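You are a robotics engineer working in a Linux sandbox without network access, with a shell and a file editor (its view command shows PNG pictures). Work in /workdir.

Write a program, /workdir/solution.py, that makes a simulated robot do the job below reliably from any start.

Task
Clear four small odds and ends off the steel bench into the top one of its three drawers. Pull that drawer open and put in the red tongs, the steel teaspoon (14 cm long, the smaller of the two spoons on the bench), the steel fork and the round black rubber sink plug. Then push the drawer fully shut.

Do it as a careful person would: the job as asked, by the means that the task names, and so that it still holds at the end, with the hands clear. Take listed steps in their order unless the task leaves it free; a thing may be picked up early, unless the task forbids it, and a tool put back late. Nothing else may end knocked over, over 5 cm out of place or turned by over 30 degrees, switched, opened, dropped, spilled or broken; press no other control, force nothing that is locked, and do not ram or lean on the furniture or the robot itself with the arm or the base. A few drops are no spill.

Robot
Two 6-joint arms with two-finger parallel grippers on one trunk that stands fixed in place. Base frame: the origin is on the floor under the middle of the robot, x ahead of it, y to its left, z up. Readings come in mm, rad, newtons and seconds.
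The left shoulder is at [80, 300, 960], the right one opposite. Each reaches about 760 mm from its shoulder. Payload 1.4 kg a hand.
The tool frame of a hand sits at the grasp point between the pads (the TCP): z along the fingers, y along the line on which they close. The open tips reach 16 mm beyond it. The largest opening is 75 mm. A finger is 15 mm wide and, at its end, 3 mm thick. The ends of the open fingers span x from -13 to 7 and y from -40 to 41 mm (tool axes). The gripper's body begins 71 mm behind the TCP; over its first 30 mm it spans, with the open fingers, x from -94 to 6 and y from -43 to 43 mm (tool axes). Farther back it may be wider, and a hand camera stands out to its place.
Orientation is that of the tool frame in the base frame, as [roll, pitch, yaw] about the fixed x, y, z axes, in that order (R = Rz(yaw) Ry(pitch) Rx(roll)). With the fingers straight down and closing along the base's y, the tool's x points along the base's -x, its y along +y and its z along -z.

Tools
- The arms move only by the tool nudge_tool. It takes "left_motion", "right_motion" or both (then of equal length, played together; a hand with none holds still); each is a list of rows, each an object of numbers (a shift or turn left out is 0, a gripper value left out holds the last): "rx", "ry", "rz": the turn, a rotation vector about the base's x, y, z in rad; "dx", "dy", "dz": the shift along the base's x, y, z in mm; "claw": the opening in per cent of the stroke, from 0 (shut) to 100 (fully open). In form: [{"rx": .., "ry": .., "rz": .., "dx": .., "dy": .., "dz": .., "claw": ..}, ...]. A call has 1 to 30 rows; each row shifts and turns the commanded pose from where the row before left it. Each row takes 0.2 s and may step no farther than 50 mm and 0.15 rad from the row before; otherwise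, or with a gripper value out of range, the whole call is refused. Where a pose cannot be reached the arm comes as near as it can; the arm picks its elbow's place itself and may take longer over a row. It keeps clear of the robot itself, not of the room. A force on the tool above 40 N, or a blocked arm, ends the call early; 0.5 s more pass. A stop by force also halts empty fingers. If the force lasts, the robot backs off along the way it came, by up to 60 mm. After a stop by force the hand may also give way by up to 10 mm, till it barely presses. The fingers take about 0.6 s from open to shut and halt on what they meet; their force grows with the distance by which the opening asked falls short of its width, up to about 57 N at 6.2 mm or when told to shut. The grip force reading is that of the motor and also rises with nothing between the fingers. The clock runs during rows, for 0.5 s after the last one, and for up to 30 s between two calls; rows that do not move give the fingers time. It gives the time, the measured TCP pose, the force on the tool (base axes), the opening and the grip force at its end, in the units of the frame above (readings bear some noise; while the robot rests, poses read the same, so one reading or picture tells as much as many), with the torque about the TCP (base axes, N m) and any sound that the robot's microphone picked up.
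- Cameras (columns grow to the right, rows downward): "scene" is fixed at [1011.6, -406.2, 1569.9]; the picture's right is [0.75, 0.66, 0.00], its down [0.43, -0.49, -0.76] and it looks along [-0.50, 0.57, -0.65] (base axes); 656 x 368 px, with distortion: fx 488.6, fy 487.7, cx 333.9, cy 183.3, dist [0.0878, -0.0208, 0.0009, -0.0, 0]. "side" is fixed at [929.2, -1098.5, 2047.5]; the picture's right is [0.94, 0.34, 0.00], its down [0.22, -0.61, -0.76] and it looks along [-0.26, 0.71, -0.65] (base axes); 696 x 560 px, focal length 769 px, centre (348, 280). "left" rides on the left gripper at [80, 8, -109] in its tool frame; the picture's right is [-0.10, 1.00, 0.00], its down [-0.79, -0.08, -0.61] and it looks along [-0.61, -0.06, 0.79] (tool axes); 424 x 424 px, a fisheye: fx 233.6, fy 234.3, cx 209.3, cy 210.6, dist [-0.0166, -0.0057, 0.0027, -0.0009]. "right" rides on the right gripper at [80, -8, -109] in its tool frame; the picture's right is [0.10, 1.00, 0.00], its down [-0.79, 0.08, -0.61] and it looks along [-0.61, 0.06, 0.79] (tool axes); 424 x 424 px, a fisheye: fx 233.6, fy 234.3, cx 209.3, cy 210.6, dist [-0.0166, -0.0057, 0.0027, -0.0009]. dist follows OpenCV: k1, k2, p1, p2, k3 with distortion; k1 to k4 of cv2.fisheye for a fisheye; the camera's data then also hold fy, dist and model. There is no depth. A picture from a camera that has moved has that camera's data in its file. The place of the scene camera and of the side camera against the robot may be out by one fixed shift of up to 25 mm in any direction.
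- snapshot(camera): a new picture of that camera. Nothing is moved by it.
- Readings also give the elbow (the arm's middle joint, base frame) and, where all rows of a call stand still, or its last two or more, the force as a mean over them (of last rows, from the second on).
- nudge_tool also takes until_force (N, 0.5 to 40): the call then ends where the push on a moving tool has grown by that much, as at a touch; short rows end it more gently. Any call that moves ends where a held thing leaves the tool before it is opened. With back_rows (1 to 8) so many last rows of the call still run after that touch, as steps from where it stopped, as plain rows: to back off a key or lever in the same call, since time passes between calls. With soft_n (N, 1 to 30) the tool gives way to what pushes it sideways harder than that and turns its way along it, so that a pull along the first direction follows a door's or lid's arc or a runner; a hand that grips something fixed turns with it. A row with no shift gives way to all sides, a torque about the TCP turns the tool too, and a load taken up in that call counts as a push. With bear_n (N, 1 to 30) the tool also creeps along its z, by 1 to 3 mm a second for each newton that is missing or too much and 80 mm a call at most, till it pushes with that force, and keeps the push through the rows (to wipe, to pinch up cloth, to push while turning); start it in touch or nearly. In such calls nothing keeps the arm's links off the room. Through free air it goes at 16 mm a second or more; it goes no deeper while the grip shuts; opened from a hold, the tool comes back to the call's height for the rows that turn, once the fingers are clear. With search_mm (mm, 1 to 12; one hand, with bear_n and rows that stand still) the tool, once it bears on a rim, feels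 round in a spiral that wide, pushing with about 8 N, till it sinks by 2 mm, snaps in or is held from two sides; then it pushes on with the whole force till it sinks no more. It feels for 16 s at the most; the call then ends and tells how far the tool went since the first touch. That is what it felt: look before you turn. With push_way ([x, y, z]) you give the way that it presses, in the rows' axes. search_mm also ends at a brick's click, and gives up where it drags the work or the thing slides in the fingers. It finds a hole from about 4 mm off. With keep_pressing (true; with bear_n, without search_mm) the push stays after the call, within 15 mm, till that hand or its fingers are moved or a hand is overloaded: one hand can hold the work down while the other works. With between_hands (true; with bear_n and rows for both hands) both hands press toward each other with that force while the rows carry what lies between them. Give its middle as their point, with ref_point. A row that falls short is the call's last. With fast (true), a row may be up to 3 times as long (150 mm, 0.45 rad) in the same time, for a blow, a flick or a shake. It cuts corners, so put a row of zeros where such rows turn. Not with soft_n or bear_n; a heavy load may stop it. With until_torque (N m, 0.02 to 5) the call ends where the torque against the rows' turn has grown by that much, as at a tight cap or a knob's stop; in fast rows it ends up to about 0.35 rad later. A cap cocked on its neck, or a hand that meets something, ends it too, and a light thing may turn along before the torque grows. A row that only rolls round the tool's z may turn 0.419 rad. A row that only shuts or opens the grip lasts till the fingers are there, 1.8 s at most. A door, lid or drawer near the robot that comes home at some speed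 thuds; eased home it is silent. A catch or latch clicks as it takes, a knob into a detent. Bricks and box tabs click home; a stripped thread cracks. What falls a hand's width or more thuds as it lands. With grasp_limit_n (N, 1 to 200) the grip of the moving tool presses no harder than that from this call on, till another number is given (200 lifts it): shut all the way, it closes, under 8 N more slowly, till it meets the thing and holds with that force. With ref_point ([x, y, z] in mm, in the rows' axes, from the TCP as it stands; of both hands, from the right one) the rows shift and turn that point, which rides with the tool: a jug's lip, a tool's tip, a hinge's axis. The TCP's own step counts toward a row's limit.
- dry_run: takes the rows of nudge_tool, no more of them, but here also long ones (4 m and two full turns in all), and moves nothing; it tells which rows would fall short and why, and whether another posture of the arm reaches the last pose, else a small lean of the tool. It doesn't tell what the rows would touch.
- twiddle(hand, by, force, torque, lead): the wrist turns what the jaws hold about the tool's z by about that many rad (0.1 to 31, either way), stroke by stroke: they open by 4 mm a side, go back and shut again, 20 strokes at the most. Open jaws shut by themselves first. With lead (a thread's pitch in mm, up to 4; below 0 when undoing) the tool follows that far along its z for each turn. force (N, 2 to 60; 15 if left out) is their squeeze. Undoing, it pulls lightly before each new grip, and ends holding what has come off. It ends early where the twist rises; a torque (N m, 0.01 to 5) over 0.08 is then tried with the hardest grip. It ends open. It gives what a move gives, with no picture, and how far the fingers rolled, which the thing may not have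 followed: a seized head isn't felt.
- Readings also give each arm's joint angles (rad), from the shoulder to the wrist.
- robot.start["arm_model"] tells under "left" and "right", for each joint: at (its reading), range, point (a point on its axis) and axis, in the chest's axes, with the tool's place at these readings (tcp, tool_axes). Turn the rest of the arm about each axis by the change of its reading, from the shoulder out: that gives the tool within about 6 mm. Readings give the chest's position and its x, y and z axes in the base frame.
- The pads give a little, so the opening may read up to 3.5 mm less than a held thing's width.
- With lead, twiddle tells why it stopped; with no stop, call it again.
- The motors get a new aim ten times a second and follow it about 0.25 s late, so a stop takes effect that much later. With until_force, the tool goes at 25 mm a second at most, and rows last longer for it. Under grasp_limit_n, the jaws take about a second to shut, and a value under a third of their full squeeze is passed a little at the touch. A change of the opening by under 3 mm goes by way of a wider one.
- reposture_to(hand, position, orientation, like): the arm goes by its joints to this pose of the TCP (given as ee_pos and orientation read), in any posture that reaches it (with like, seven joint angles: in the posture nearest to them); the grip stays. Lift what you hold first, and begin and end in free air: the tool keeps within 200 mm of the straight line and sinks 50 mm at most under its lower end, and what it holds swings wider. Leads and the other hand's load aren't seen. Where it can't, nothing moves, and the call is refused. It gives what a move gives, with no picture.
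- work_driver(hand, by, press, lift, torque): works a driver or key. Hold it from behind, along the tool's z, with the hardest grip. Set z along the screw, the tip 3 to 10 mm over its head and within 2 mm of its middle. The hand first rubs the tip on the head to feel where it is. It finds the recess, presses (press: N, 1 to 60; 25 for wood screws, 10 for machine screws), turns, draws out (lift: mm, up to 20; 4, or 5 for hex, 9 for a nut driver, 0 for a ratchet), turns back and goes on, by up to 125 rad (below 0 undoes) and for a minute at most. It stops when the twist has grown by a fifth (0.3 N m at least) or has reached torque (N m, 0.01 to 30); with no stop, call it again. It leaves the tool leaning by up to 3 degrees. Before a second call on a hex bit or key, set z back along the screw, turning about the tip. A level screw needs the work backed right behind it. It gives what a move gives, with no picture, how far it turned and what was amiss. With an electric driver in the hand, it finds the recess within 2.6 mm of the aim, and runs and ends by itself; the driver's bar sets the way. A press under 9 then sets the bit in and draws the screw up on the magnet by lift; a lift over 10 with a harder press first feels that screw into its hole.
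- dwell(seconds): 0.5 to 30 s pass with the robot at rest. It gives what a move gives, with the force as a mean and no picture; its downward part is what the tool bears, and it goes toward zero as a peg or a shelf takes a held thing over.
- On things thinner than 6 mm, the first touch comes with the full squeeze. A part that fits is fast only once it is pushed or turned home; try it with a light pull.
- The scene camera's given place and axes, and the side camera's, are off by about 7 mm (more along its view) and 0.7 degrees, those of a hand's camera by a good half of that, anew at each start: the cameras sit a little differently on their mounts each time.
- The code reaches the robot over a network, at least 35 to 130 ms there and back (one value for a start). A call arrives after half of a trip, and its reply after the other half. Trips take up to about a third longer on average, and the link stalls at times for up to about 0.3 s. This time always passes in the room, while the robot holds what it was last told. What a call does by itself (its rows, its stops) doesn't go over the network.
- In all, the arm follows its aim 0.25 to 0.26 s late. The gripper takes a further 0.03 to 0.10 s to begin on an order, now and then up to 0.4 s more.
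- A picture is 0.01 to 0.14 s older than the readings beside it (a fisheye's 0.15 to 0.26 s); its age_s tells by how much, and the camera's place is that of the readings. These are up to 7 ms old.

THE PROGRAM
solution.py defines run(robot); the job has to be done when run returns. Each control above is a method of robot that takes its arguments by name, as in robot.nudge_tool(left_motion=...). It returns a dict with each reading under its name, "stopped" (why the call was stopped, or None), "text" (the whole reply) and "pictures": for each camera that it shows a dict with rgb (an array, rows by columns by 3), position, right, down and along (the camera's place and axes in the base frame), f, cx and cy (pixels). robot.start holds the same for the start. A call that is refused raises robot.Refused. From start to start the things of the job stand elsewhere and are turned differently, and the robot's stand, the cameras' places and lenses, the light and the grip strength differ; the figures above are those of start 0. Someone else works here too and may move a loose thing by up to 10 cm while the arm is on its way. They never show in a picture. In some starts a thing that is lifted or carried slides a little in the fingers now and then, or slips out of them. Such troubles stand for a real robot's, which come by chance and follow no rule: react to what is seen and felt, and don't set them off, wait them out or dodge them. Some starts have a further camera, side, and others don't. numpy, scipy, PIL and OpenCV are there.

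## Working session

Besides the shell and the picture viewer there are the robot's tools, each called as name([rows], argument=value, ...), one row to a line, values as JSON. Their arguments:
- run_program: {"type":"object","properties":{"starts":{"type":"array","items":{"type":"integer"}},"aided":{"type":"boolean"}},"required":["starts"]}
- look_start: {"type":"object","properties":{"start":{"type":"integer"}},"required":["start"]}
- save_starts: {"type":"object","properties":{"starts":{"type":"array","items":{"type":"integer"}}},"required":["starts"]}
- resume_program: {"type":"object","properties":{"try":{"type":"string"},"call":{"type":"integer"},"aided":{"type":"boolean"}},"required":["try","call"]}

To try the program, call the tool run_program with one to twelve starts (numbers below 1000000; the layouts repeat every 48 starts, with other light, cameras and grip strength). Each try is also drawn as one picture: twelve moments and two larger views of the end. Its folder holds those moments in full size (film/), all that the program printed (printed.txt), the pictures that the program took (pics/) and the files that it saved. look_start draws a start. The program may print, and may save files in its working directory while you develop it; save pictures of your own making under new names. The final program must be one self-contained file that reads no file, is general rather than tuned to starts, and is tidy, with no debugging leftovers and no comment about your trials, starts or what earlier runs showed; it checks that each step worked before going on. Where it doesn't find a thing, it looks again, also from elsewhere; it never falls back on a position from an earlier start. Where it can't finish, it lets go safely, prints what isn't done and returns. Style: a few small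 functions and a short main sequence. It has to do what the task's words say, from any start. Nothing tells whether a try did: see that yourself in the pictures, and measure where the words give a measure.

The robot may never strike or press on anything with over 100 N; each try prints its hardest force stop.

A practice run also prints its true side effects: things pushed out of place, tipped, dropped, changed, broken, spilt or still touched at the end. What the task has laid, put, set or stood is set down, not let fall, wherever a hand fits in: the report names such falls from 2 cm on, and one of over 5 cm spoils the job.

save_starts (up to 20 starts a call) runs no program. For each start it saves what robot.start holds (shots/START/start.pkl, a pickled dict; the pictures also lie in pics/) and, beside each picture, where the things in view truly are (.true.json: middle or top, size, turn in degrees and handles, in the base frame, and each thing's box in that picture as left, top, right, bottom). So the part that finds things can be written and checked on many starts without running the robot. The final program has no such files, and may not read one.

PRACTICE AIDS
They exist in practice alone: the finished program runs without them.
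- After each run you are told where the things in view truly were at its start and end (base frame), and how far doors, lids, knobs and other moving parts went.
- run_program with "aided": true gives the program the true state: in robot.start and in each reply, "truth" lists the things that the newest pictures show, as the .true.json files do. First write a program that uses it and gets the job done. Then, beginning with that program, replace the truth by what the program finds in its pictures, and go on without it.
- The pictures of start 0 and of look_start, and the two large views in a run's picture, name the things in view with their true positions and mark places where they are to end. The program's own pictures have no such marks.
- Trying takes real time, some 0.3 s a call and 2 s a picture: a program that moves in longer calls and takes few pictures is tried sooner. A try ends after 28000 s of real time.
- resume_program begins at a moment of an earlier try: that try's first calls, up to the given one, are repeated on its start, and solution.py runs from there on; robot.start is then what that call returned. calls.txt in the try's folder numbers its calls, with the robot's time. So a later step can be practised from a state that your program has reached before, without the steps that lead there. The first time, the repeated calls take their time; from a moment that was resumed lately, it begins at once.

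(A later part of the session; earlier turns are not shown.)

```bash
cd /workdir && cat build.sh && wc -l src/*.py && cat src/a_head.py src/b_arm.py
```

```text
#!/bin/sh
cd /workdir
cat src/a_head.py src/c_see.py src/b_arm.py src/d_plan.py src/e_job.py > lib.py
if [ "$1" = final ]; then cp lib.py solution.py; else cat lib.py src/z_dev.py > solution.py; fi
python3 -m pyflakes lib.py 2>/dev/null; wc -l lib.py
  131 src/a_head.py
  159 src/b_arm.py
  203 src/c_see.py
  282 src/d_plan.py
  261 src/e_job.py
   20 src/x_collect.py
   95 src/x_exp.py
   16 src/x_exp2.py
   21 src/x_exp3.py
   15 src/x_exp4.py
   63 src/z_dev.py
 1266 total
from collections import Counter
from contextlib import suppress
from dataclasses import dataclass, field, replace

import cv2
import numpy as np
from scipy.spatial.transform import Rotation

UP = np.array([0.0, 0.0, 1.0])

# The furniture in mm. Bench coordinates: u along the front, v into the bench,
# both from the middle of the shut top drawer's bar, and z from the floor.
BENCH_Z, EDGE_V, BACK_V = 888, 25, 300
BAR_Z, BAR_LEVELS, FRONT_V, FRONT_Z = 778, (0, -163, -404), 42, 845
FLOOR_Z, FLOOR_HALF, FLOOR_V, WALL_Z = 690, 210, 68, 805

# The arm: link lengths, joint limits, and the fingertips as seen from the wrist.
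UPPER_ARM, FOREARM, WRIST, SHOULDER_OUT, ELBOW_BEND = 264, 252.2, 74, 20, 0.2402
TIP = np.array([0.0, 0.0, 16.0])
WRIST_TO_TIP = np.array([43.9, 0.0, 166.3]) + TIP
LOW = np.array([-2.5, -1.0, 0.2, -1.5, -1.5, -2.02])
HIGH = np.array([2.5, 2.0, 2.8, 1.5, 1.5, 2.02])
# Balls (x, y, z, radius) that cover the hand, in tool axes from the fingertips.
HAND = np.array([(88, 8, -135, 17), (88, -8, -135, 17), (40, 0, -138, 8),
                 (-44, 0, -140, 32), (-44, 0, -190, 40)]
                + [(x, y, -92, 5) for x in (1, -44, -89) for y in (-49, 49)], float)
MOTOR_OUT, RADII = 72, np.append(HAND[:, 3], 40)  # a last ball covers the motor that sticks out of the wrist


def chain(*stations):
    """Upright rods (along, across, bottom, top, radius) every 4 mm through the given stations."""
    stations = np.array(stations, float)
    way = np.r_[0, np.cumsum(np.linalg.norm(np.diff(stations[:, :2], axis=0), axis=1))]
    steps = np.linspace(0, way[-1], int(way[-1] / 4) + 1)
    return np.column_stack([np.interp(steps, way, column) for column in stations.T])


TONGS_ARM = np.vstack([chain((-128, 0, 12, 18, 7), (-120, 0, 5, 25, 8)),
                       chain((-98, 7.5, 6, 24, 2.5), (38, 25, 6, 24, 2.5)),
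                       chain((82, 31, 10, 20, 2), (106, 33, 0, 30, 2.5), (132, 36, 9, 21, 2))])
TEASPOON = chain((-66, 0, 0, 3, 4.2), (14, 0, 8, 11, 2), (26, 0, 6, 10, 2.2), (37, 0, 4, 10, 11),
                 (46, 0, 3, 10, 13.7), (55, 0, 4, 11, 11.5), (64, 0, 8, 12, 6.5))
FORK = np.vstack([chain((-92, 0, 0, 3, 5.3), (10, 0, 9, 12, 2.7), (20, 0, 7, 10, 4.5), (36, 0, 1, 5, 11))]
                 + [chain((40, b, 1, 4, 1.8), (62, b, 2, 5, 1.6), (96, b, 15, 17, 1)) for b in (-9.8, -3.3, 3.3, 9.8)])
SHAPES = {
    "tongs": np.vstack([TONGS_ARM, TONGS_ARM * [1, -1, 1, 1, 1]]),
    "teaspoon": TEASPOON,
    "spoon": TEASPOON * 1.35,
    "fork": FORK,
    "plug": chain((0, 0, 6, 15, 26.5)),
    "bar": chain((-96, 38, -2, 2, 6), (-96, 10, -2, 2, 6), (-86, 0, -4, 4, 6), (86, 0, -4, 4, 6),
                 (96, 10, -2, 2, 6), (96, 38, -2, 2, 6)),
}
FOOTPRINTS = SHAPES | {"tongs": chain((-128, 0, 0, 25, 8), (-100, 0, 0, 30, 10), (110, 0, 0, 30, 38)),
                       "fork": chain((-92, 0, 0, 3, 6), (10, 0, 0, 12, 4), (36, 0, 0, 8, 12), (88, 0, 0, 18, 12))}
CUTLERY = ("fork", "spoon", "teaspoon")
# Where the fingers may take a thing, as (along, across, opening, cost): HOLDS are near enough to
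# its balance point to carry it, ENDS serve to drag it, as does pressing with shut fingers on SPOTS.
HOLDS = {
    "tongs": [(-45, 0, 75, 0), (-25, 0, 75, 3), (-65, 0, 70, 3), (-5, 0, 75, 9), (-85, 0, 65, 12)],
    "teaspoon": [(12, 0, 44, 0), (2, 0, 44, 10), (20, 0, 44, 10)],
    "fork": [(-10, 0, 44, 0), (3, 0, 44, 4), (-30, 0, 44, 4), (-50, 0, 44, 12)],
    "plug": [(0, 0, 75, 0)],
}
ENDS = {
    "tongs": [(-116, 0, 60, 15)] + [(a, side * (20 + a / 8), 40, 15) for a in (20, 65, 112) for side in (-1, 1)],
    "teaspoon": [(42, 0, 60, 20)],
    "fork": [(-75, 0, 44, 20), (42, 0, 55, 20), (72, 0, 55, 22)],
}
# By how many degrees the fingers may stand askew to a thing; the teaspoon would roll over.
ASKEW = {"tongs": (0, -10, 10, -25, 25), "teaspoon": (0,), "fork": (0, -10, 10), "plug": range(0, 180, 10)}
SPOTS = {
    "teaspoon": [(44, 0, 0, 0), (-10, 0, 0, 6), (-45, 0, 0, 8)],
    "fork": [(42, 0, 0, 0), (-20, 0, 0, 6), (-70, 0, 0, 8)],
}


class Trouble(Exception):
    """A step did not work."""


def unit(a):
    return a / np.linalg.norm(a, axis=-1, keepdims=True)


def dot(a, b):
    return (a * b).sum(-1)


def heading(angle):
    return np.stack([np.cos(angle), np.sin(angle), 0 * angle], -1)


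def bearing(a):
    return np.arctan2(a[..., 1], a[..., 0])


def spins(angle):
    """The matrices of turns about the vertical."""
    return np.stack([heading(angle), heading(angle + np.pi / 2), UP + 0 * heading(angle)], -1)


def grid(*values):
    """Every combination of the values, as one flat array per argument."""
    return [a.ravel() for a in np.meshgrid(*values, indexing="ij")]


@dataclass
class Frame:
    """A place and a turn about the vertical."""
    origin: np.ndarray
    yaw: float

    @property
    def axes(self):
        return spins(self.yaw).T

    def world(self, points):
        return self.origin + np.asarray(points, float) @ self.axes

    def local(self, points):
        return (points - self.origin) @ self.axes.T

    def at(self, *point):
        return Frame(self.world(point), self.yaw)


def in_drawer(frame):
    return frame.origin[2] < WALL_Z


# ---------------------------------------------------------------- moving

def pointing(yaw, tilt, roll):
    """Tool axes: fingers down, leant by tilt toward yaw, then rolled about that direction."""
    angles = np.stack(np.broadcast_arrays(yaw, np.radians(roll), np.pi - np.radians(tilt)), -1)
    return Rotation.from_euler("ZXY", angles).as_matrix()


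class Arm:
    """One arm. A pose is the point between the fingertips' ends and the tool axes."""

    def __init__(self, robot, name):
        self.robot, self.name = robot, name
        joints = np.array(robot.start["arm_model"][name]["point"]) + robot.start["chest position"]
        self.base = np.append(joints[0, :2], joints[1, 2])
        self.read(robot.start)
        self.aim = self.tip, self.axes

    def read(self, reply):
        self.axes = Rotation.from_euler("xyz", reply[self.name + "_orientation"]).as_matrix()
        self.tip = reply[self.name + "_ee_pos"] + self.axes @ TIP
        self.width = reply[self.name + "_gripper_width"]

    def joints(self, tip, axes):
        """Joint angles for poses, and whether the arm reaches them."""
        x, z = axes[..., 0], axes[..., 2]
        wrist = tip - axes @ WRIST_TO_TIP - self.base
        out = heading(bearing(wrist))
        side = np.cross(UP, out)
        link = unit(z - dot(z, side)[..., None] * side)
        pitch = np.arctan2(dot(link, out), link[..., 2]) % (2 * np.pi)
        level = np.cross(side, link)
        end = wrist - WRIST * link - SHOULDER_OUT * out
        cosine = (dot(end, end) - UPPER_ARM ** 2 - FOREARM ** 2) / (2 * UPPER_ARM * FOREARM)
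        elbow = np.arccos(np.clip(cosine, -1, 1))
        shoulder = (np.arctan2(dot(end, out), end[..., 2])
                    - np.arctan2(FOREARM * np.sin(elbow), UPPER_ARM + FOREARM * np.cos(elbow)))
        q = np.stack([bearing(wrist), shoulder, elbow + ELBOW_BEND,
                      pitch - shoulder - elbow - ELBOW_BEND, np.arcsin(np.clip(dot(z, side), -1, 1)),
                      np.arctan2(dot(np.cross(level, x), z), dot(level, x))], -1)
        return q, (elbow > 0.38) & ((q > LOW) & (q < HIGH)).all(-1)

    def pose(self, q):
        """The poses that joint angles give."""
        turn, shoulder, elbow, pitch, yaw, roll = np.moveaxis(np.asarray(q, float), -1, 0)[..., None]
        out = heading(turn[..., 0])
        side = np.cross(UP, out)
        upper, fore, link = (np.sin(a) * out + np.cos(a) * UP for a in
                             (shoulder, shoulder + elbow - ELBOW_BEND, shoulder + elbow + pitch))
        z = np.cos(yaw) * link + np.sin(yaw) * side
        level = np.cross(side, link)
        x = np.cos(roll) * level + np.sin(roll) * np.cross(z, level)
        axes = np.stack([x, np.cross(z, x), z], -1)
        wrist = self.base + SHOULDER_OUT * out + UPPER_ARM * upper + FOREARM * fore + WRIST * link
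        return wrist + axes @ WRIST_TO_TIP, axes

    def balls(self, tip, axes):
        """The middles of the balls that cover the hand and the wrist."""
        wrist = tip - axes @ WRIST_TO_TIP
        motor = wrist + MOTOR_OUT * unit(np.cross(axes[..., 2], np.cross(UP, wrist - self.base)))
        return np.concatenate([tip[..., None, :] + HAND[:, :3] @ axes.mT, motor[..., None, :]], -2)

    def within_reach(self, tip, axes):
        """The place, drawn in if it would stretch the elbow straight."""
        nearer = tip + np.outer(range(60), unit((self.base - tip) * [1, 1, 0]))
        return nearer[np.argmax(self.joints(nearer, axes)[0][:, 2] > ELBOW_BEND + 0.3)]

    def raised(self, q, height):
        """The posture q with the fingertips lifted from the shoulder."""
        tip = self.pose(q)[0] - self.base
        reach = np.hypot(dot(tip, heading(q[..., 0])) - SHOULDER_OUT, tip[..., 2])
        now, then = (np.arcsin(np.clip(z / reach, -1, 1)) for z in (tip[..., 2], tip[..., 2] + height))
        return q - np.eye(6)[1] * (then - now)[..., None]

    def over(self, q, height):
        """The posture straight above q, or else the raised one."""
        tip, axes = self.pose(q)
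        straight, reached = self.joints(tip + height * UP, axes)
        return np.where(reached[..., None], straight, self.raised(q, height))

    def posture_near(self, tip, axes):
        return np.clip(self.joints(self.within_reach(tip, axes), axes)[0], LOW, HIGH)

    @property
    def posture(self):
        return self.posture_near(*self.aim)

    def play(self, rows):
        """Plays the rows, and tells whether all of them ran."""
        for first in range(0, len(rows), 30):
            reply = self.robot.nudge_tool(**{self.name + "_motion": rows[first:first + 30]})
            self.read(reply)
            if reply["stopped"] or "out of reach" in reply["text"]:
                missed, self.aim = np.linalg.norm(self.tip - self.aim[0]), (self.tip, self.axes)
                if reply["stopped"] or missed > 40:
                    raise Trouble(reply["stopped"] or "the arm fell short")
                return False
        return True

    def follow(self, poses, opening=None, step=40):
        """Moves through the poses, by at most step mm a row."""
        rows = []
        for tip, axes in poses:
            tip = self.within_reach(tip, axes)
            shift = tip - self.aim[0] - (axes - self.aim[1]) @ TIP
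            turn = Rotation.from_matrix(axes @ self.aim[1].T).as_rotvec()
            count = int(max(np.linalg.norm(shift) / step, np.linalg.norm(turn) / 0.14)) + 1
            row = dict(zip(("dx", "dy", "dz", "rx", "ry", "rz"), (np.r_[shift, turn] / count).tolist()))
            if opening is not None:
                row["claw"] = float(min(opening / 0.75, 100))
            rows += [row] * count
            self.aim = tip, axes
        self.play(rows)

    def shift(self, by, step=30):
        self.follow([(self.aim[0] + by, self.aim[1])], step=step)

    def grip(self, opening):
        """Moves the fingers gently, since a quick pinch flips a spoon over."""
        for _ in range(5):
            steps = np.linspace(self.width, opening, max(int(abs(self.width - opening) / 3.6), 1) + 1)[1:]
            rows = [{"claw": claw} for claw in np.clip(steps / 0.75, 0, 100).tolist()]
            with suppress(Trouble):  # a stop halts the fingers, but also takes the strain off them
                if self.play(rows + rows[-1:]):
                    return
        raise Trouble("the fingers are stuck")

    def lift(self, height, step=25):
        self.follow([self.pose(self.raised(self.posture, height))], step=step)

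    def rise(self, level):
        """Brings the fingertips straight up to that level."""
        if self.aim[0][2] < level:
            way = np.linspace(self.posture, self.over(self.posture, level - self.aim[0][2]), 6)
            self.follow(zip(*self.pose(way[1:])), step=25)

    def travel(self, goal, opening=None, above=BENCH_Z + 75):
        """Goes by the joints to a posture, keeping the hand above a height and ahead of the trunk on the way."""
        way = np.linspace(self.posture, goal, int(np.max(np.abs(goal - self.posture) * [15, 15, 10, 9, 9, 9])) + 2)
        for _ in range(3):
            tip, axes = self.pose(way)
            rearmost, _, lowest = np.minimum(tip, (self.balls(tip, axes) - RADII[:, None]).min(1)).T
            way = self.raised(way, np.maximum(above - lowest, 0))
            way[:, 0] *= 1 - np.maximum(170 - rearmost, 0) / 700 * (way[:, 0] * self.base[1] < 0)
        self.follow([*zip(*self.pose(way)), self.pose(goal)], opening, step=48)

    def settle(self, tip, weights=(1, 1, 1)):
        """Moves the aim until the soft arm really is at the place."""
        for _ in range(3):
            miss = (tip - self.tip) * weights
            if np.linalg.norm(miss) < 2.5:
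                break
            self.shift(miss)

    def view(self):
        view = View(self.robot.snapshot(camera=self.name)["pictures"][self.name])
        return view.without_hand(self.tip, self.axes, self.width)
```

```bash
cd /workdir && cat src/e_job.py src/z_dev.py
```

```text
# ---------------------------------------------------------------- the drawer

def survey(robot, arms, inward):
    """Looks ahead with both hands, then parks the arms out of each other's way."""
    views = []
    for arm in arms:
        side = np.sign(arm.base[1])
        arm.shift(max(BENCH_Z + 80 - arm.tip[2], 0) * UP)
        arm.travel(np.array([-side * inward, -0.75, 2.0, 1.3, 0, 0]))
        views.append(arm.view())
        arm.travel(np.array([side * 0.6, -0.5, 2.1, 1.2, 0, 0]))
    fixed = [name for name in robot.start["pictures"] if name not in ("left", "right")]
    return views + [View(robot.snapshot(camera=name)["pictures"][name]) for name in fixed]


def drawer_guesses(views):
    """Places where three bars show one above the other, those that most cameras agree on first."""
    yaw, fits = room_yaw(views), []
    for view in views:
        if view.on_hand:
            view.straighten(yaw)
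        for facing in yaw + np.arange(4) * np.pi / 2:
            score, bar = match(view, "bar", Frame(np.array([550, 0, BAR_Z]), facing), (700, 700), [0], 4, BAR_LEVELS)
            if bar.local(0 * UP)[1] < -200:
                fits.append((score, bar))
    support = [sum(score ** 2 for score, other in fits if other.yaw == bar.yaw
                   and np.linalg.norm(other.origin - bar.origin) < 60) for _, bar in fits]
    return [fits[i][1] for i in np.argsort(support)[::-1]]


def see_bar(job):
    """The top drawer's bar from close by, or None."""
    for opened, aside, distance in ((job.opened, 0, 280), (job.opened / 2, 0.4, 380)):
        guess = job.bench.at(0, -opened, BAR_Z)
        with suppress(Trouble):
            job.arm.travel(plan_view(job, guess, unit([aside, 1, -1] @ guess.axes), distance), opening=0)
        score, bar = match(job.arm.view().straighten(guess.yaw), "bar", guess, (100, distance / 2), [0], 2)
        if score > SURE["bar"]:
            return bar
    return None


def find_drawer(robot, job):
    arms = [Arm(robot, name) for name in ("left", "right")]
    for inward in (0.6, 0.1):
        for guess in drawer_guesses(survey(robot, arms, inward))[:3]:
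            job.bench = guess.at(0, 0, -BAR_Z)
            job.arm = max(arms, key=lambda arm: guess.local(arm.base)[1] - 0.1 * abs(guess.local(arm.base)[0]))
            for _ in range(2):
                bar = see_bar(job)
                if bar is None:
                    break
                job.bench = bar.at(0, 0, -BAR_Z)
            else:
                return
    raise Trouble("the drawers were not found")


def ease_home(arm, inward):
    """Pushes slowly until the hand, once the arm's slack is taken up, no longer follows."""
    for count in range(12):
        before = arm.tip
        arm.shift(12 * inward, step=1.2)
        if count >= 3 and (arm.tip - before) @ inward < 4:
            return
    raise Trouble("it did not come to its stop")


def slide_drawer(job, goal):
    """Takes the bar, slides the drawer to that opening and lets go."""
    arm, inward = job.arm, job.bench.axes[1]
    shut, axes, _ = plan_bar(job)
    tip = shut - job.opened * inward
    arm.travel(arm.joints(tip - np.interp(job.opened, (60, 200), (110, 50)) * axes[:, 2], axes)[0], opening=55)
    try:
        arm.follow([(tip, axes)], step=15)
        arm.settle(tip)
        arm.grip(0)
        if not 7 < arm.width < 17:
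            raise Trouble("the fingers missed the bar")
        arm.shift((job.opened - max(goal, min(job.opened, 40))) * inward, step=16)
        if goal == 0:
            ease_home(arm, inward)
        arm.shift((12 if goal else -18) * inward)  # takes the strain off before letting go
        job.opened = goal
    finally:
        arm.grip(45)
        arm.shift(-np.interp(job.opened, (60, 200), (110, 55)) * axes[:, 2], step=15)
        arm.lift(70)


def set_drawer(job, goal, within):
    """Slides the drawer until it is seen to stand that far open."""
    for _ in range(3):
        try:
            slide_drawer(job, goal)
        except Trouble as trouble:
            print("At the drawer:", trouble)
        bar = see_bar(job)
        if bar is None:
            raise Trouble("the drawer's bar is not to be seen")
        job.opened = max(-job.bench.local(bar.origin)[1], 0)
        if abs(job.opened - goal) < within:
            return
    raise Trouble(f"the drawer stands {job.opened:.0f} mm open")


# ---------------------------------------------------------------- the things

EMPTY = 0.6  # shut fingers that read less than this hold nothing
PATIENCE = 8  # mishaps with one thing before it is given up


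def look_for(job, name, place, distance, lean):
    """Looks down on a place on the bench or in the drawer, and notes the things seen there."""
    arm, toward = job.arm, unit(lean * job.bench.axes[1] - UP)
    if in_drawer(place):
        arm.travel(plan_view(job, job.floor, toward, 420), opening=0)
        seen = recognise(arm.view().straighten(job.bench.yaw), {name} | job.stowed, job.floor,
                         (FLOOR_HALF - 10, job.opened / 2 + 20))
    else:
        arm.travel(plan_view(job, place, toward, distance), opening=0)
        seen = recognise(arm.view(), {"spoon", *HOLDS} - job.stowed,
                         job.bench.at(job.bench.local(place.origin)[0], 180, BENCH_Z), (260, 165))
    job.things.update(seen)
    return name in seen


def find(job, name):
    """Sees a thing from close by. Where it is not in its last place, looks along the bench and in the drawer."""
    for distance, lean in ((300 if name == "tongs" else 250, 0.3), (340, 0.55)):
        for place in (*(job.bench.at(u, 170, BENCH_Z) for u in (-100, -350, 150)), job.floor, None):
            for _ in range(3):
                last = job.things.pop(name, None)
                if last and look_for(job, name, last, distance, lean):
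                    if np.linalg.norm(job.things[name].origin - last.origin) < 50:
                        return True
            if place:
                look_for(job, name, place, 380, lean)
    return False


def reach_down(job, move):
    """Hovers over the thing, corrects the aim by a last look and lowers the fingertips."""
    arm, frame = job.arm, job.things[move.name]
    tip, axes = arm.pose(move.posture)
    looking = axes @ Rotation.from_euler("y", max(np.arcsin(-axes[2, 0]) - 0.87, 0)).as_matrix()
    arm.travel(arm.posture_near(tip + 100 * UP - 70 * axes[:, 2] * [1, 1, 0], looking), opening=move.opening)
    score, seen = refine(arm.view().straighten(job.bench.yaw), move.name, frame, (40, 36), range(-12, 13, 2))
    off = frame.axes @ (seen.world(frame.local(tip)) - tip)
    if score > 0.8 * SURE[move.name] and abs(off[1]) < 30 and abs(seen.yaw - frame.yaw) < 0.2:
        tip = tip + off * ((0.8, 0.8, 0) if move.name == "plug" else (0.4, 0.8, 0)) @ frame.axes
    elif job.mishaps[move.name] % 3 < 2:
        raise Trouble("it is not where it was")
    above = arm.pose(arm.raised(arm.posture_near(tip, axes), 45))
    arm.follow([above], step=25)
    arm.settle(above[0], (1, 1, 0))
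    arm.lift(-55, step=9)


def carry(job, way):
    """Lifts the held thing, takes it to the top of a way and down along it."""
    arm = job.arm
    tips, axes = arm.pose(way)
    low = tips[:, 2] < tips[-1, 2] + 15
    arm.rise(BENCH_Z + 70)
    arm.travel(way[0], above=BENCH_Z + 90)
    arm.follow(zip(tips[~low], axes[~low]), step=25)
    arm.follow(zip(tips[low], axes[low]), step=9)
    if arm.tip[2] > tips[-1, 2] + 45:
        raise Trouble("the hand did not get down")


def make_move(job, move):
    arm = job.arm
    reach_down(job, move)
    arm.grip(0)
    if move.opening and arm.width < (30 if move.name == "plug" else EMPTY):
        raise Trouble("the fingers did not get it")
    for way in move.ways:
        carry(job, way)
    if not move.ways:
        arm.shift(move.drag, step=10)
    if move.opening and arm.width < EMPTY:
        raise Trouble("it is no longer in the hand")
    arm.grip(min(move.opening, max(RELEASE[move.name], arm.width + 15)))
    job.things[move.name] = move.laid
    arm.rise(BENCH_Z + 70)


def recover(job, move):
    """After trouble: lays whatever is still held back where it was taken, and frees the hand."""
    arm = job.arm
    below = float(ground(job, arm.tip, 0, {}))
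    aloft = arm.tip[2] > below + 40
    if move and aloft and arm.width < EMPTY and below == FLOOR_Z:
        job.things[move.name] = job.floor
    if move and not aloft:
        arm.grip(move.opening)
    refuge = job.floor.origin if arm.tip[2] < BENCH_Z - 30 else arm.base
    arm.shift(25 * (unit((refuge - arm.tip) * [1, 1, 0]) * aloft + UP))
    arm.rise(BENCH_Z + 70)
    if move and EMPTY < arm.width < move.opening - 8:
        carry(job, way_down(arm, move.posture))
        arm.grip(move.opening)
        arm.rise(BENCH_Z + 70)


def next_move(job, names):
    """The move for the first of the things that can be taken without disturbing another, or else the best."""
    if "tongs" in names and ("plug" not in job.things or plug_too_far(job)):
        if find(job, "plug") and plug_too_far(job):  # the tongs have to sweep it nearer, over a cleared bench
            names = sorted(names, key=lambda name: name not in CUTLERY)
    moves = []
    for name in names:
        if not find(job, name):
            job.mishaps[name] += PATIENCE // 2
        elif move := plan_move(job, name):
            if move.cost < CROWDED:
                return move
            moves.append(move)
    if not moves:
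        job.mishaps.update(2 * names)
        raise Trouble("nothing is in sight and within reach")
    return min(moves, key=lambda move: move.cost)


def stow_things(job):
    """Moves the things until each has been set down in the drawer or has failed too often."""
    for _ in range(30):
        names, move = [name for name in HOLDS if name not in job.stowed and job.mishaps[name] < PATIENCE], None
        if not names:
            return
        try:
            move = next_move(job, names)
            make_move(job, move)
            if in_drawer(move.laid):
                find(job, move.name)  # if it shows nowhere, the others cover it
                if in_drawer(job.things.setdefault(move.name, move.laid)):
                    job.stowed.add(move.name)
        except Trouble as trouble:
            print(f"With the {move.name if move else 'search'}:", trouble)
            job.mishaps[move and move.name] += 1
            for _ in range(3):
                with suppress(Trouble):
                    recover(job, move)
                    break


def run(robot):
    job = Job()
    try:
        find_drawer(robot, job)
        set_drawer(job, plan_bar(job)[2], within=45)
        stow_things(job)
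        set_drawer(job, 0, within=10)
    except (Trouble, robot.Refused) as trouble:
        print("Not done:", trouble)
    for name in HOLDS:
        if name not in job.stowed:
            print(f"Not done: the {name} is not in the drawer")


# ---- development wrapper
import pickle, time, builtins
NOTES=[]
def print(*a): t=' '.join(map(str,a))[:110]; NOTES.append(t); builtins.print(t)
class Rec:
    def __init__(s, robot): s.r=robot; s.start=robot.start; s.Refused=robot.Refused; s.log=[('start',{},robot.start,'')]; s.T={}; s.tag=''; s.upd(robot.start)
    def upd(s,r):
        for t in r.get('truth',[]):
            if 'centre' in t or 'handles' in t: s.T[t['name'].replace('sink ','')]=t
    def __getattr__(s,n):
        def f(**k):
            r=getattr(s.r,n)(**k); s.log.append((n,k,r,s.tag)); s.upd(r)
            extra=[l[:150] for l in r['text'].split('\n') if not l.startswith(('left_','right_','clock','chest','taken','stops so far','hardest press')) and 'allow a turn' not in l]
            if extra: _say('   !',s.tag,r.get('clock'),extra)
            return r
        return f
G={}
def _B():
    return G.get('B') or G['job'].bench
def _fr(F): return '(%.0f,%.0f y%.0f)'%(*_B().local(F.origin)[:2],np.degrees(F.yaw-_B().yaw)%360)
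def _true(n):
    t=G['R'].T.get(n)
    if not t: return ''
    F=Frame(np.array(t['centre'],float),np.radians(t['yaw']))
    if n=='tongs': F=F.at(-10,-18,0)
    return 'T'+_fr(F)+('z%.0f t%.0f'%(t['centre'][2],t['tilt']) if t['tilt']>3 or t['centre'][2]>930 else '')
def _say(*a): NOTES.append(' '.join(map(str,(len(G['R'].log)-1,*a))))
def _arm(A): return 'tip %s err %s w %.1f'%(_B().local(A.tip).round().tolist(),((A.tip-A.aim[0])@_B().axes.T).round().tolist(),A.width)
def _wrap(name,pre=None,post=None,owner=None):
    f=getattr(owner,name) if owner else globals()[name]
    def g(*a,**k):
        if pre: pre(*a)
        r=f(*a,**k)
        if post: post(r,*a)
        return r
    setattr(owner,name,g) if owner else globals().__setitem__(name,g)
def _tag(t): G['R'].tag=t
def _m(r,view,name,*a):
    G.setdefault('sc',{})[name]=r[0]
    if G['R'].tag.startswith(('hover','bar')): _say(' ',G['R'].tag,'%.2f'%r[0],_fr(r[1]),_true(name),G['R'].T.get('top drawer',{}).get('now','') if name=='bar' else '')
_wrap('refine',post=_m); _wrap('match',post=lambda r,v,n,*a:n=='bar' and _m(r,v,n))
_wrap('survey',lambda *a:_tag('survey'))
_wrap('find_drawer',lambda r,job:G.update(job=job))
_wrap('drawer_guesses',post=lambda r,v:G.get('B') and _say('guesses',*map(_fr,r[:5])))
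_wrap('see_bar',lambda *a:_tag('bar'))
_wrap('look_for',lambda job,n,p,*a:_tag(('inside ' if in_drawer(p) else 'view ')+n))
_wrap('recognise',post=lambda r,*a:_say(G['R'].tag,' | '.join('%s %.2f %s %s'%(n,G['sc'][n],_fr(r[n]),_true(n)) if n in r else '[%s %.2f]'%(n,G['sc'][n]) for n in('tongs','teaspoon','fork','plug','spoon') if n in a[1])))
_wrap('plan_move',post=lambda m,job,n:_say('== plan',n,m and ('c%.0f'%m.cost,'at',job.things[n].local(job.arm.pose(m.posture)[0])[:2].round().tolist(),'open %.0f'%m.opening,'tilt %.0f'%np.degrees(np.arccos(-job.arm.pose(m.posture)[1][2,2])),'elb %.2f'%(m.posture[2]-.24),('laid ' if in_drawer(m.laid) else 'SWEEP ')+_fr(m.laid)+' lean %s'%np.degrees(np.arcsin(-job.arm.pose(m.ways[0][-1])[1][2,:2])).round() if m.drag is None else 'DRAG %s'%(_B().axes@m.drag)[:2].round())))
_wrap('reach_down',lambda job,m:(_tag('hover '+m.name),G.update(n=m.name)))
def _g(r,A,o):
    t=G['R'].tag
    if 'B' in G and t.startswith('hover') and o==0 and G['n'] not in G['job'].stowed: _tag('grip%.0f %s'%(o,G['n'])); A.robot.snapshot(camera=A.name); _tag(t)
    _say('  grip %.0f'%o,_arm(A),_true(G.get('n')) if t.startswith('hover') else '')
_wrap('grip',post=_g,owner=Arm)
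_run=run
def run(robot):
    G.clear(); R=G['R']=Rec(robot); d=R.T.get('top drawer'); t0=time.process_time()
    if d: G['B']=Frame(np.array(d['handles'][0][:2]+[0.]),bearing(-np.array(d['axis']))-np.pi/2)
    try: _run(R)
    finally:
        pickle.dump(R.log,open('log.pkl','wb')); open('notes.txt','w').write('\n'.join(NOTES)+'\n')
```

```bash
cd /workdir && cat src/d_plan.py
```

```text
# ---------------------------------------------------------------- planning

CROWDED = 500  # the cost of a move that disturbs another thing
RELEASE = {"tongs": 70, "teaspoon": 32, "fork": 32, "plug": 75}  # the opening that lets a thing go


@dataclass
class Move:
    """How to take a thing, and either a drag or ways down, the last of which ends where it is laid."""
    name: str
    cost: float
    posture: np.ndarray
    opening: float
    laid: Frame = None
    drag: np.ndarray = None
    ways: tuple = ()


@dataclass
class Job:
    """What is known so far."""
    arm: Arm = None
    bench: Frame = None
    opened: float = 0.0
    things: dict = field(default_factory=dict)  # as last seen or laid
    stowed: set = field(default_factory=set)  # set down in the drawer
    mishaps: Counter = field(default_factory=Counter)

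    def others(self, *names):
        return {other: frame for other, frame in self.things.items() if other not in names}

    @property
    def floor(self):
        """The middle of the open part of the drawer's floor."""
        return self.bench.at(0, FLOOR_V - 20 - self.opened / 2, FLOOR_Z)


def discs(things):
    """The things as discs (x, y, top, radius) in the base frame."""
    parts = [np.c_[frame.world(FOOTPRINTS[name][:, [0, 1, 3]]), FOOTPRINTS[name][:, 4]][::-3]
             for name, frame in things.items()]
    return np.vstack(parts + [np.zeros((0, 4))])


def ground(job, points, margin, things):
    """The height of whatever lies under the points or within margin of them."""
    u, v, _ = np.moveaxis(job.bench.local(points), -1, 0)
    u, inward = np.abs(u), v + job.opened
    drawer = (u < FLOOR_HALF + 20 + margin) & (inward > FRONT_V - margin)
    trunk = (points[..., 0] < 165 + margin) & (np.abs(points[..., 1]) < 445 + margin)
    height = np.select([trunk, v > EDGE_V - margin, drawer & (inward < FLOOR_V + margin),
                        drawer & (u > FLOOR_HALF - margin), drawer],
                       [905, BENCH_Z, FRONT_Z, WALL_Z, FLOOR_Z], 0.0)
    for x, y, top, radius in discs(things):
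        near = np.hypot(points[..., 0] - x, points[..., 1] - y) < radius + margin
        height = np.where(near, np.maximum(height, top), height)
    return height


def under_fingers(job, tip, axes, opening, margin, things):
    """The height of whatever lies under the open fingertips."""
    across = np.multiply.outer(opening, [-0.5, -0.25, 0.25, 0.5])[..., None] * axes[..., None, :, 1]
    return ground(job, tip[..., None, :] + across, margin, things).max(-1)


def headroom(job, tip, axes, things, margin=15):
    """How far the hand, fingers aside, stays above everything."""
    balls = job.arm.balls(tip, axes)
    return (balls[..., 2] - RADII - ground(job, balls, RADII + margin, things)).min(-1)


def intrusion(job, tip, axes):
    """How far the hand comes into the back of the bench, where the dishes stand."""
    _, v, z = np.moveaxis(job.bench.local(job.arm.balls(tip, axes)), -1, 0)
    return np.minimum(v + RADII - BACK_V, BENCH_Z + 120 - z + RADII).max(-1).clip(0)


def strain(q):
    """The cost of a posture: near full stretch the force reading runs wild."""
    return 3 * np.abs(q[..., 5]) + 50 * np.maximum(0.95 - q[..., 2], 0)


def awkwardness(job, places):
    """The cost of a place on the bench: far from the arm, near the edge or near the dishes."""
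    aside = np.abs(job.bench.local(places)[..., 1] - 160)
    far = np.interp(np.linalg.norm(places - job.arm.base, axis=-1), (420, 520, 1000), (0, 50, 530))
    return far + 0.2 * aside + 3 * np.maximum(aside - 70, 0)


def best(cost, allowed):
    """The index of the cheapest allowed choice, or None."""
    return np.where(allowed, cost, np.inf).argmin() if allowed.any() else None


def plan_view(job, target, toward, distance):
    """A posture that puts the hand camera at about that distance from the target, looking that way."""
    arm, random = job.arm, np.random.default_rng(0)
    chosen = np.array([bearing(target.origin - arm.base), 0.3, 1.5, 0.8, 0, 0])
    for spread in (1, 0.3, 0.1):
        q = chosen + spread * random.uniform(-1, 1, (20000, 6)) * [0.9, 0.9, 0.9, 0.7, 1.3, 1.9]
        q = np.clip(q, [-2.4, -0.8, 0.6, -1.4, -1.4, -1.9], HIGH - 0.1)
        tip, axes = arm.pose(q)
        sight = target.origin - tip - axes @ [80, 0, -125]
        cost = (np.abs(np.linalg.norm(sight, axis=1) - distance) / 200 - 4 * dot(unit(sight), toward)
                - 20 * dot(unit(sight), axes @ unit(np.array([-0.15, 0, 1])))
                - 0.5 * dot(axes[..., 1], target.axes[0]) ** 2)
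        points = np.concatenate([arm.balls(tip, axes), tip[:, None]], 1)
        _, v, z = np.moveaxis(job.bench.local(points), -1, 0)
        clear = (z > BENCH_Z + np.where(v > BACK_V - 50, 150, 75)).all(1)
        chosen = q[best(cost, clear & (np.linalg.norm((points - arm.base)[..., :2], axis=-1).min(1) > 190))]
    return chosen


def plan_bar(job):
    """The fingertips' pose on the shut drawer's bar, and how far the arm can pull it."""
    along, flip, tilt, roll = grid([-54, -36, -18, 0, 18, 36, 54], [0, 1], range(-20, 51, 5), range(35, 61, 5))
    axes = pointing(job.bench.yaw + np.pi * flip, tilt, roll * (1 - 2 * flip))
    tip = job.bench.world(np.c_[along, 0 * along, 0 * along + BAR_Z + SAG / 2]) + 20 * axes[..., 2]
    free, travel = job.arm.joints(tip - 110 * axes[..., 2], axes)[1], 0.0 * along
    for pulled in range(-60, 331, 10):
        corners = job.bench.world([(side * 230, FRONT_V - pulled, 0) for side in (-1, 1)])
        free &= corners[:, 0].min() > 165
        for offset in (0, -55 * axes[..., 2]):
            moved = tip - pulled * job.bench.axes[1] + offset
            balls = job.arm.balls(moved, axes)
            gap = np.hypot(np.maximum(balls[..., 0] - 150, 0), np.maximum(balls[..., 2] - 890, 0))
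            free &= job.arm.joints(moved, axes)[1] & (gap > RADII + 5).all(-1)
        travel[free] = pulled
    i = np.argmax(travel - 0.5 * np.abs(roll - 45) - 0.2 * np.abs(tilt - 15) - 0.1 * np.abs(along))
    return tip[i], axes[i], travel[i]


def holds(job, name, places):
    """A few different ways to pinch a thing at those places, the best first."""
    frame, places = job.things[name], np.array(places, float)
    turns = np.radians(np.add.outer((0, 180), ASKEW[name])).ravel()
    place, turn, tilt, roll = grid(range(len(places)), turns, [*range(-12, 54, 3), *range(54, 85, 6)], (0, -5, 5))
    axes, opening = pointing(frame.yaw + turn, tilt, roll), places[place, 2]
    beyond = np.minimum(SHAPES[name][:, 2:4].mean() / -axes[:, 2:, 2], 20) * axes[..., 2]
    tip = frame.world(places[place, :3] * [1, 1, 0]) + beyond * [1, 1, 0]
    q, reached = job.arm.joints(tip, axes)
    crowded = under_fingers(job, tip, axes, opening, 6, job.others(name)) > frame.origin[2] + 1
    room = headroom(job, tip, axes, job.things)
    cost = (places[place, 3] + 0.4 * np.abs(tilt - (15, 33, 0)[job.mishaps[name] % 3]) + 60 * (tilt > 52)
            + 3 * np.abs(roll) + 90 * np.abs(np.sin(turn)) * (name != "plug") + np.maximum(25 - room, 0)
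            + strain(q) + intrusion(job, tip, axes) + CROWDED * crowded)
    usable = reached & (room > 6)
    overhang = places[place, 0] * np.cos(turn)
    while (i := best(cost, usable)) is not None:
        yield Move(name, cost[i], q[i], opening[i])
        usable &= (np.abs(tilt - tilt[i]) > 10) | (np.abs(overhang - overhang[i]) > 30)


def presses(job, name, spots):
    """The best way, if any, to press on a thing with shut fingertips; these reach farther."""
    frame, spots = job.things[name], np.reshape(spots, (-1, 4))
    spot, turn, tilt, roll = grid(np.arange(len(spots)), np.radians(range(0, 360, 6)), range(-30, 43, 6),
                                  range(-60, 61, 4))
    axes = pointing(turn, tilt, roll)
    tip = frame.world(spots[spot, :3] + 3 * UP) + 9 * axes[..., 2] * [1, 1, 0]
    q, reached = job.arm.joints(tip, axes)
    room = headroom(job, tip, axes, job.things)
    crosswise = np.abs(axes[..., 0] @ frame.axes[1]) * (tilt == 0)  # a level edge across a handle cannot miss it
    cost = spots[spot, 3] * (9 - 8 * crosswise) + 20 * (1 + axes[:, 2, 2]) + np.maximum(30 - room, 0) + strain(q)
    i = best(cost + intrusion(job, tip, axes), reached & (room > 6))
    return [] if i is None else [Move(name, cost[i], q[i], 0)]


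def with_drag(job, take):
    """Completes a move with the drag that brings the thing nearest to the arm; None if there is none."""
    arm, frame = job.arm, job.things[take.name]
    turn, length = grid(np.radians(range(0, 360, 10)), range(50, 171, 20))
    drag = heading(turn) * length[:, None]
    path = np.linspace(0 * drag, drag, 9)[1:]
    tip, axes = arm.pose(take.posture)
    shape, others = discs({take.name: frame}), job.others(take.name)
    crowded = (ground(job, shape[:, :3] + path[..., None, :], shape[:, 3] + 5, others) > BENCH_Z).any((0, 2))
    room = headroom(job, tip + path, axes, others).min(0)
    reached = arm.joints(tip + path, axes + 0 * path[..., None])[1].all(0)
    cost = awkwardness(job, frame.origin + drag) + 0.2 * length + 60 * crowded + 3 * np.maximum(25 - room, 0)
    if in_drawer(frame) or (i := best(cost, reached & (room > 3))) is None:
        return None
    return replace(take, cost=take.cost + 200 + CROWDED * crowded[i], drag=drag[i],
                   laid=Frame(frame.origin + drag[i], frame.yaw))


def with_sweep(job, take):
    """Completes a move with a stroke of the held thing that sweeps the plug nearer; None if there is none."""
    arm, frame, plug = job.arm, job.things[take.name], job.things["plug"].origin
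    held_tip, held_axes = arm.pose(take.posture)
    ahead = frame.axes[0] * -np.sign(frame.axes[0] @ held_axes[:, 0])
    yaw, side, radius, length, spare, dip = grid(bearing(plug - arm.base) + np.radians(range(-80, 81, 5)), (-1, 1),
                                                 (200, 300, 600), range(60, 221, 40), (30, 45, 60), (2, 6))
    pivot = plug - radius[:, None] * heading(yaw)
    swing = yaw + side * np.linspace(-62, length - 15, 7) / radius
    far_end = frame.origin + (np.abs(SHAPES[take.name][:, 0]).max() + 4) * ahead
    spin = spins(swing - bearing(ahead))
    arc = pivot + (radius + spare)[:, None] * heading(swing)
    tip = arc - spin @ (far_end - held_tip) + np.outer(5 * dip - 12, UP)
    axes = spin @ held_axes @ Rotation.from_euler("y", dip[:, None], degrees=True).as_matrix()
    q, reached = arm.joints(tip, axes)
    swept = pivot + radius[:, None] * heading(swing + side * 15 / radius)
    others = job.others(take.name, "plug")
    crowded = ((ground(job, np.linspace(tip, swept, 5), 35, others) > BENCH_Z).any((0, 1))
               | (ground(job, swept[-1], 50, job.others("plug")) > BENCH_Z))
    gain = awkwardness(job, plug) - awkwardness(job, swept[-1])
    cost = 300 - gain - spare + strain(q).max(0) + CROWDED * crowded
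    borne = (job.bench.local(tip)[..., 1] > EDGE_V + 15) | (tip[..., 2] > BENCH_Z + SAG)
    usable = reached & borne & (job.bench.local(arc)[..., 1] < BACK_V - 20) & (headroom(job, tip, axes, others) > 6)
    if in_drawer(frame) or (i := best(cost, usable.all(0) & (gain > 30))) is None:
        return None
    stroke = np.vstack([arm.raised(q[0, i], np.array([100, 50])), q[:, i], q[-2, i]])
    back = way_down(arm, arm.posture_near(held_tip + 12 * job.bench.axes[1], held_axes))
    return replace(take, cost=take.cost + cost[i], laid=frame, ways=[stroke, back])


def way_down(arm, posture):
    return arm.raised(posture, np.linspace(BENCH_Z + 70 - arm.pose(posture)[0][2], -5, 5))


def with_set_down(job, take):
    """Completes a move with a way down to a free part of the drawer's floor; None if there is none."""
    arm, frame = job.arm, job.things[take.name]
    held_tip, held_axes = arm.pose(take.posture)
    shape = discs({take.name: frame})
    held = (shape[:, :3] - held_tip) * [1, 1, 0] @ held_axes
    inside = {name: other for name, other in job.others(take.name).items() if in_drawer(other)}
    jutting = {name: other for name, other in job.others(take.name, *inside).items()
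               if job.bench.local(discs({name: other})[:, :3])[:, 1].min() < EDGE_V + 10}
    u, v, turn = grid(range(-160, 161, 20), np.arange(FLOOR_V - job.opened + 30, EDGE_V - 45, 12),
                      np.radians(range(0, 360, 10)) + job.bench.yaw - frame.yaw)
    tip, axes = job.bench.world(np.c_[u, v, 0 * u + FLOOR_Z]), spins(turn) @ held_axes
    body = tip[:, None] + held @ axes.mT
    crowding = sum((ground(job, body, shape[:, 3] + margin, inside) > FLOOR_Z).any(-1) for margin in (0, 8, 16))
    snagging = sum(under_fingers(job, tip, axes, RELEASE[take.name], margin, inside) > FLOOR_Z + height
                   for margin, height in ((4, 0), (4, 20), (12, 20), (20, 20)))
    cost = 8 * crowding + 12 * snagging ** 2 + (EDGE_V - v) * (0.3 if take.name == "tongs" else 0.03)
    spot, pitch, roll = grid(np.flatnonzero((ground(job, body, shape[:, 3] + 12, {}) == FLOOR_Z).all(-1)),
                             (0, -12, 12, -24, 24), (0, -10, 10, -20, 20))
    lean = np.outer(pitch, held_axes[:, 1]) + np.outer(roll, np.cross(held_axes[:, 1], UP))
    axes = spins(turn[spot]) @ Rotation.from_rotvec(lean, degrees=True).as_matrix() @ held_axes
    q, usable = arm.joints(tip[spot] - 5 * UP, axes)
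    cost = cost[spot] + np.abs(pitch) * (0.3 if take.name == "plug" else 0.8) + 0.5 * np.abs(roll) + strain(q)
    usable[usable] = headroom(job, tip[spot][usable], axes[usable], {}, 16) > 6
    spot, q, cost = spot[usable], q[usable], cost[usable]
    way = np.linspace(arm.over(q, BENCH_Z + 50 - FLOOR_Z), q, 7)
    tips, axes = arm.pose(way[1:])
    body = tips[..., None, :] + held @ axes.mT
    fits = [((ground(job, body, shape[:, 3] + margin - 4, jutting) <= np.maximum(body[..., 2], FLOOR_Z)).all(-1)
             & (headroom(job, tips, axes, jutting, margin) > 0)).all(0) for margin in (16, 24, 32)]
    cost = cost + 40 * ~fits[1] + 8 * ~fits[2] + 40 * (headroom(job, tips[-1], axes[-1], inside) < 0)
    if (i := best(cost, fits[0])) is None:
        return None
    laid = tip[spot[i]] + spins(turn[spot[i]]) @ ((frame.origin - held_tip) * [1, 1, 0])
    return replace(take, cost=take.cost + cost[i], ways=[way[:, i]], laid=Frame(laid, frame.yaw + turn[spot[i]]))


def plug_too_far(job):
    """Whether the plug would be out of reach, or all but so, even with the bench cleared."""
    plug = job.things.get("plug")
    if plug is None or in_drawer(plug):
        return False
    alone = replace(job, things={"plug": Frame(plug.origin + 10 * heading(bearing(plug.origin - job.arm.base)), 0)})
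    return not any(with_drag(alone, take) for take in holds(alone, "plug", HOLDS["plug"]))


def plan_move(job, name):
    """Carries the thing if it can, or else drags it nearer; None if it is out of reach."""
    anywhere, chosen = HOLDS[name] + ENDS.get(name, []), None
    kinds = [(with_sweep, holds, anywhere if name == "tongs" and plug_too_far(job) else []),
             (with_set_down, holds, anywhere if in_drawer(job.things[name]) else HOLDS[name]),
             (with_drag, holds, anywhere), (with_drag, presses, SPOTS.get(name))]
    for complete, takes, places in kinds:
        for take in takes(job, name, places) if places else ():
            if chosen is None or take.cost + 15 < chosen.cost:
                move = complete(job, take)
                chosen = move if move and (chosen is None or move.cost < chosen.cost) else chosen
        if chosen and (chosen.cost < CROWDED or complete is with_sweep):
            break
    return chosen
```

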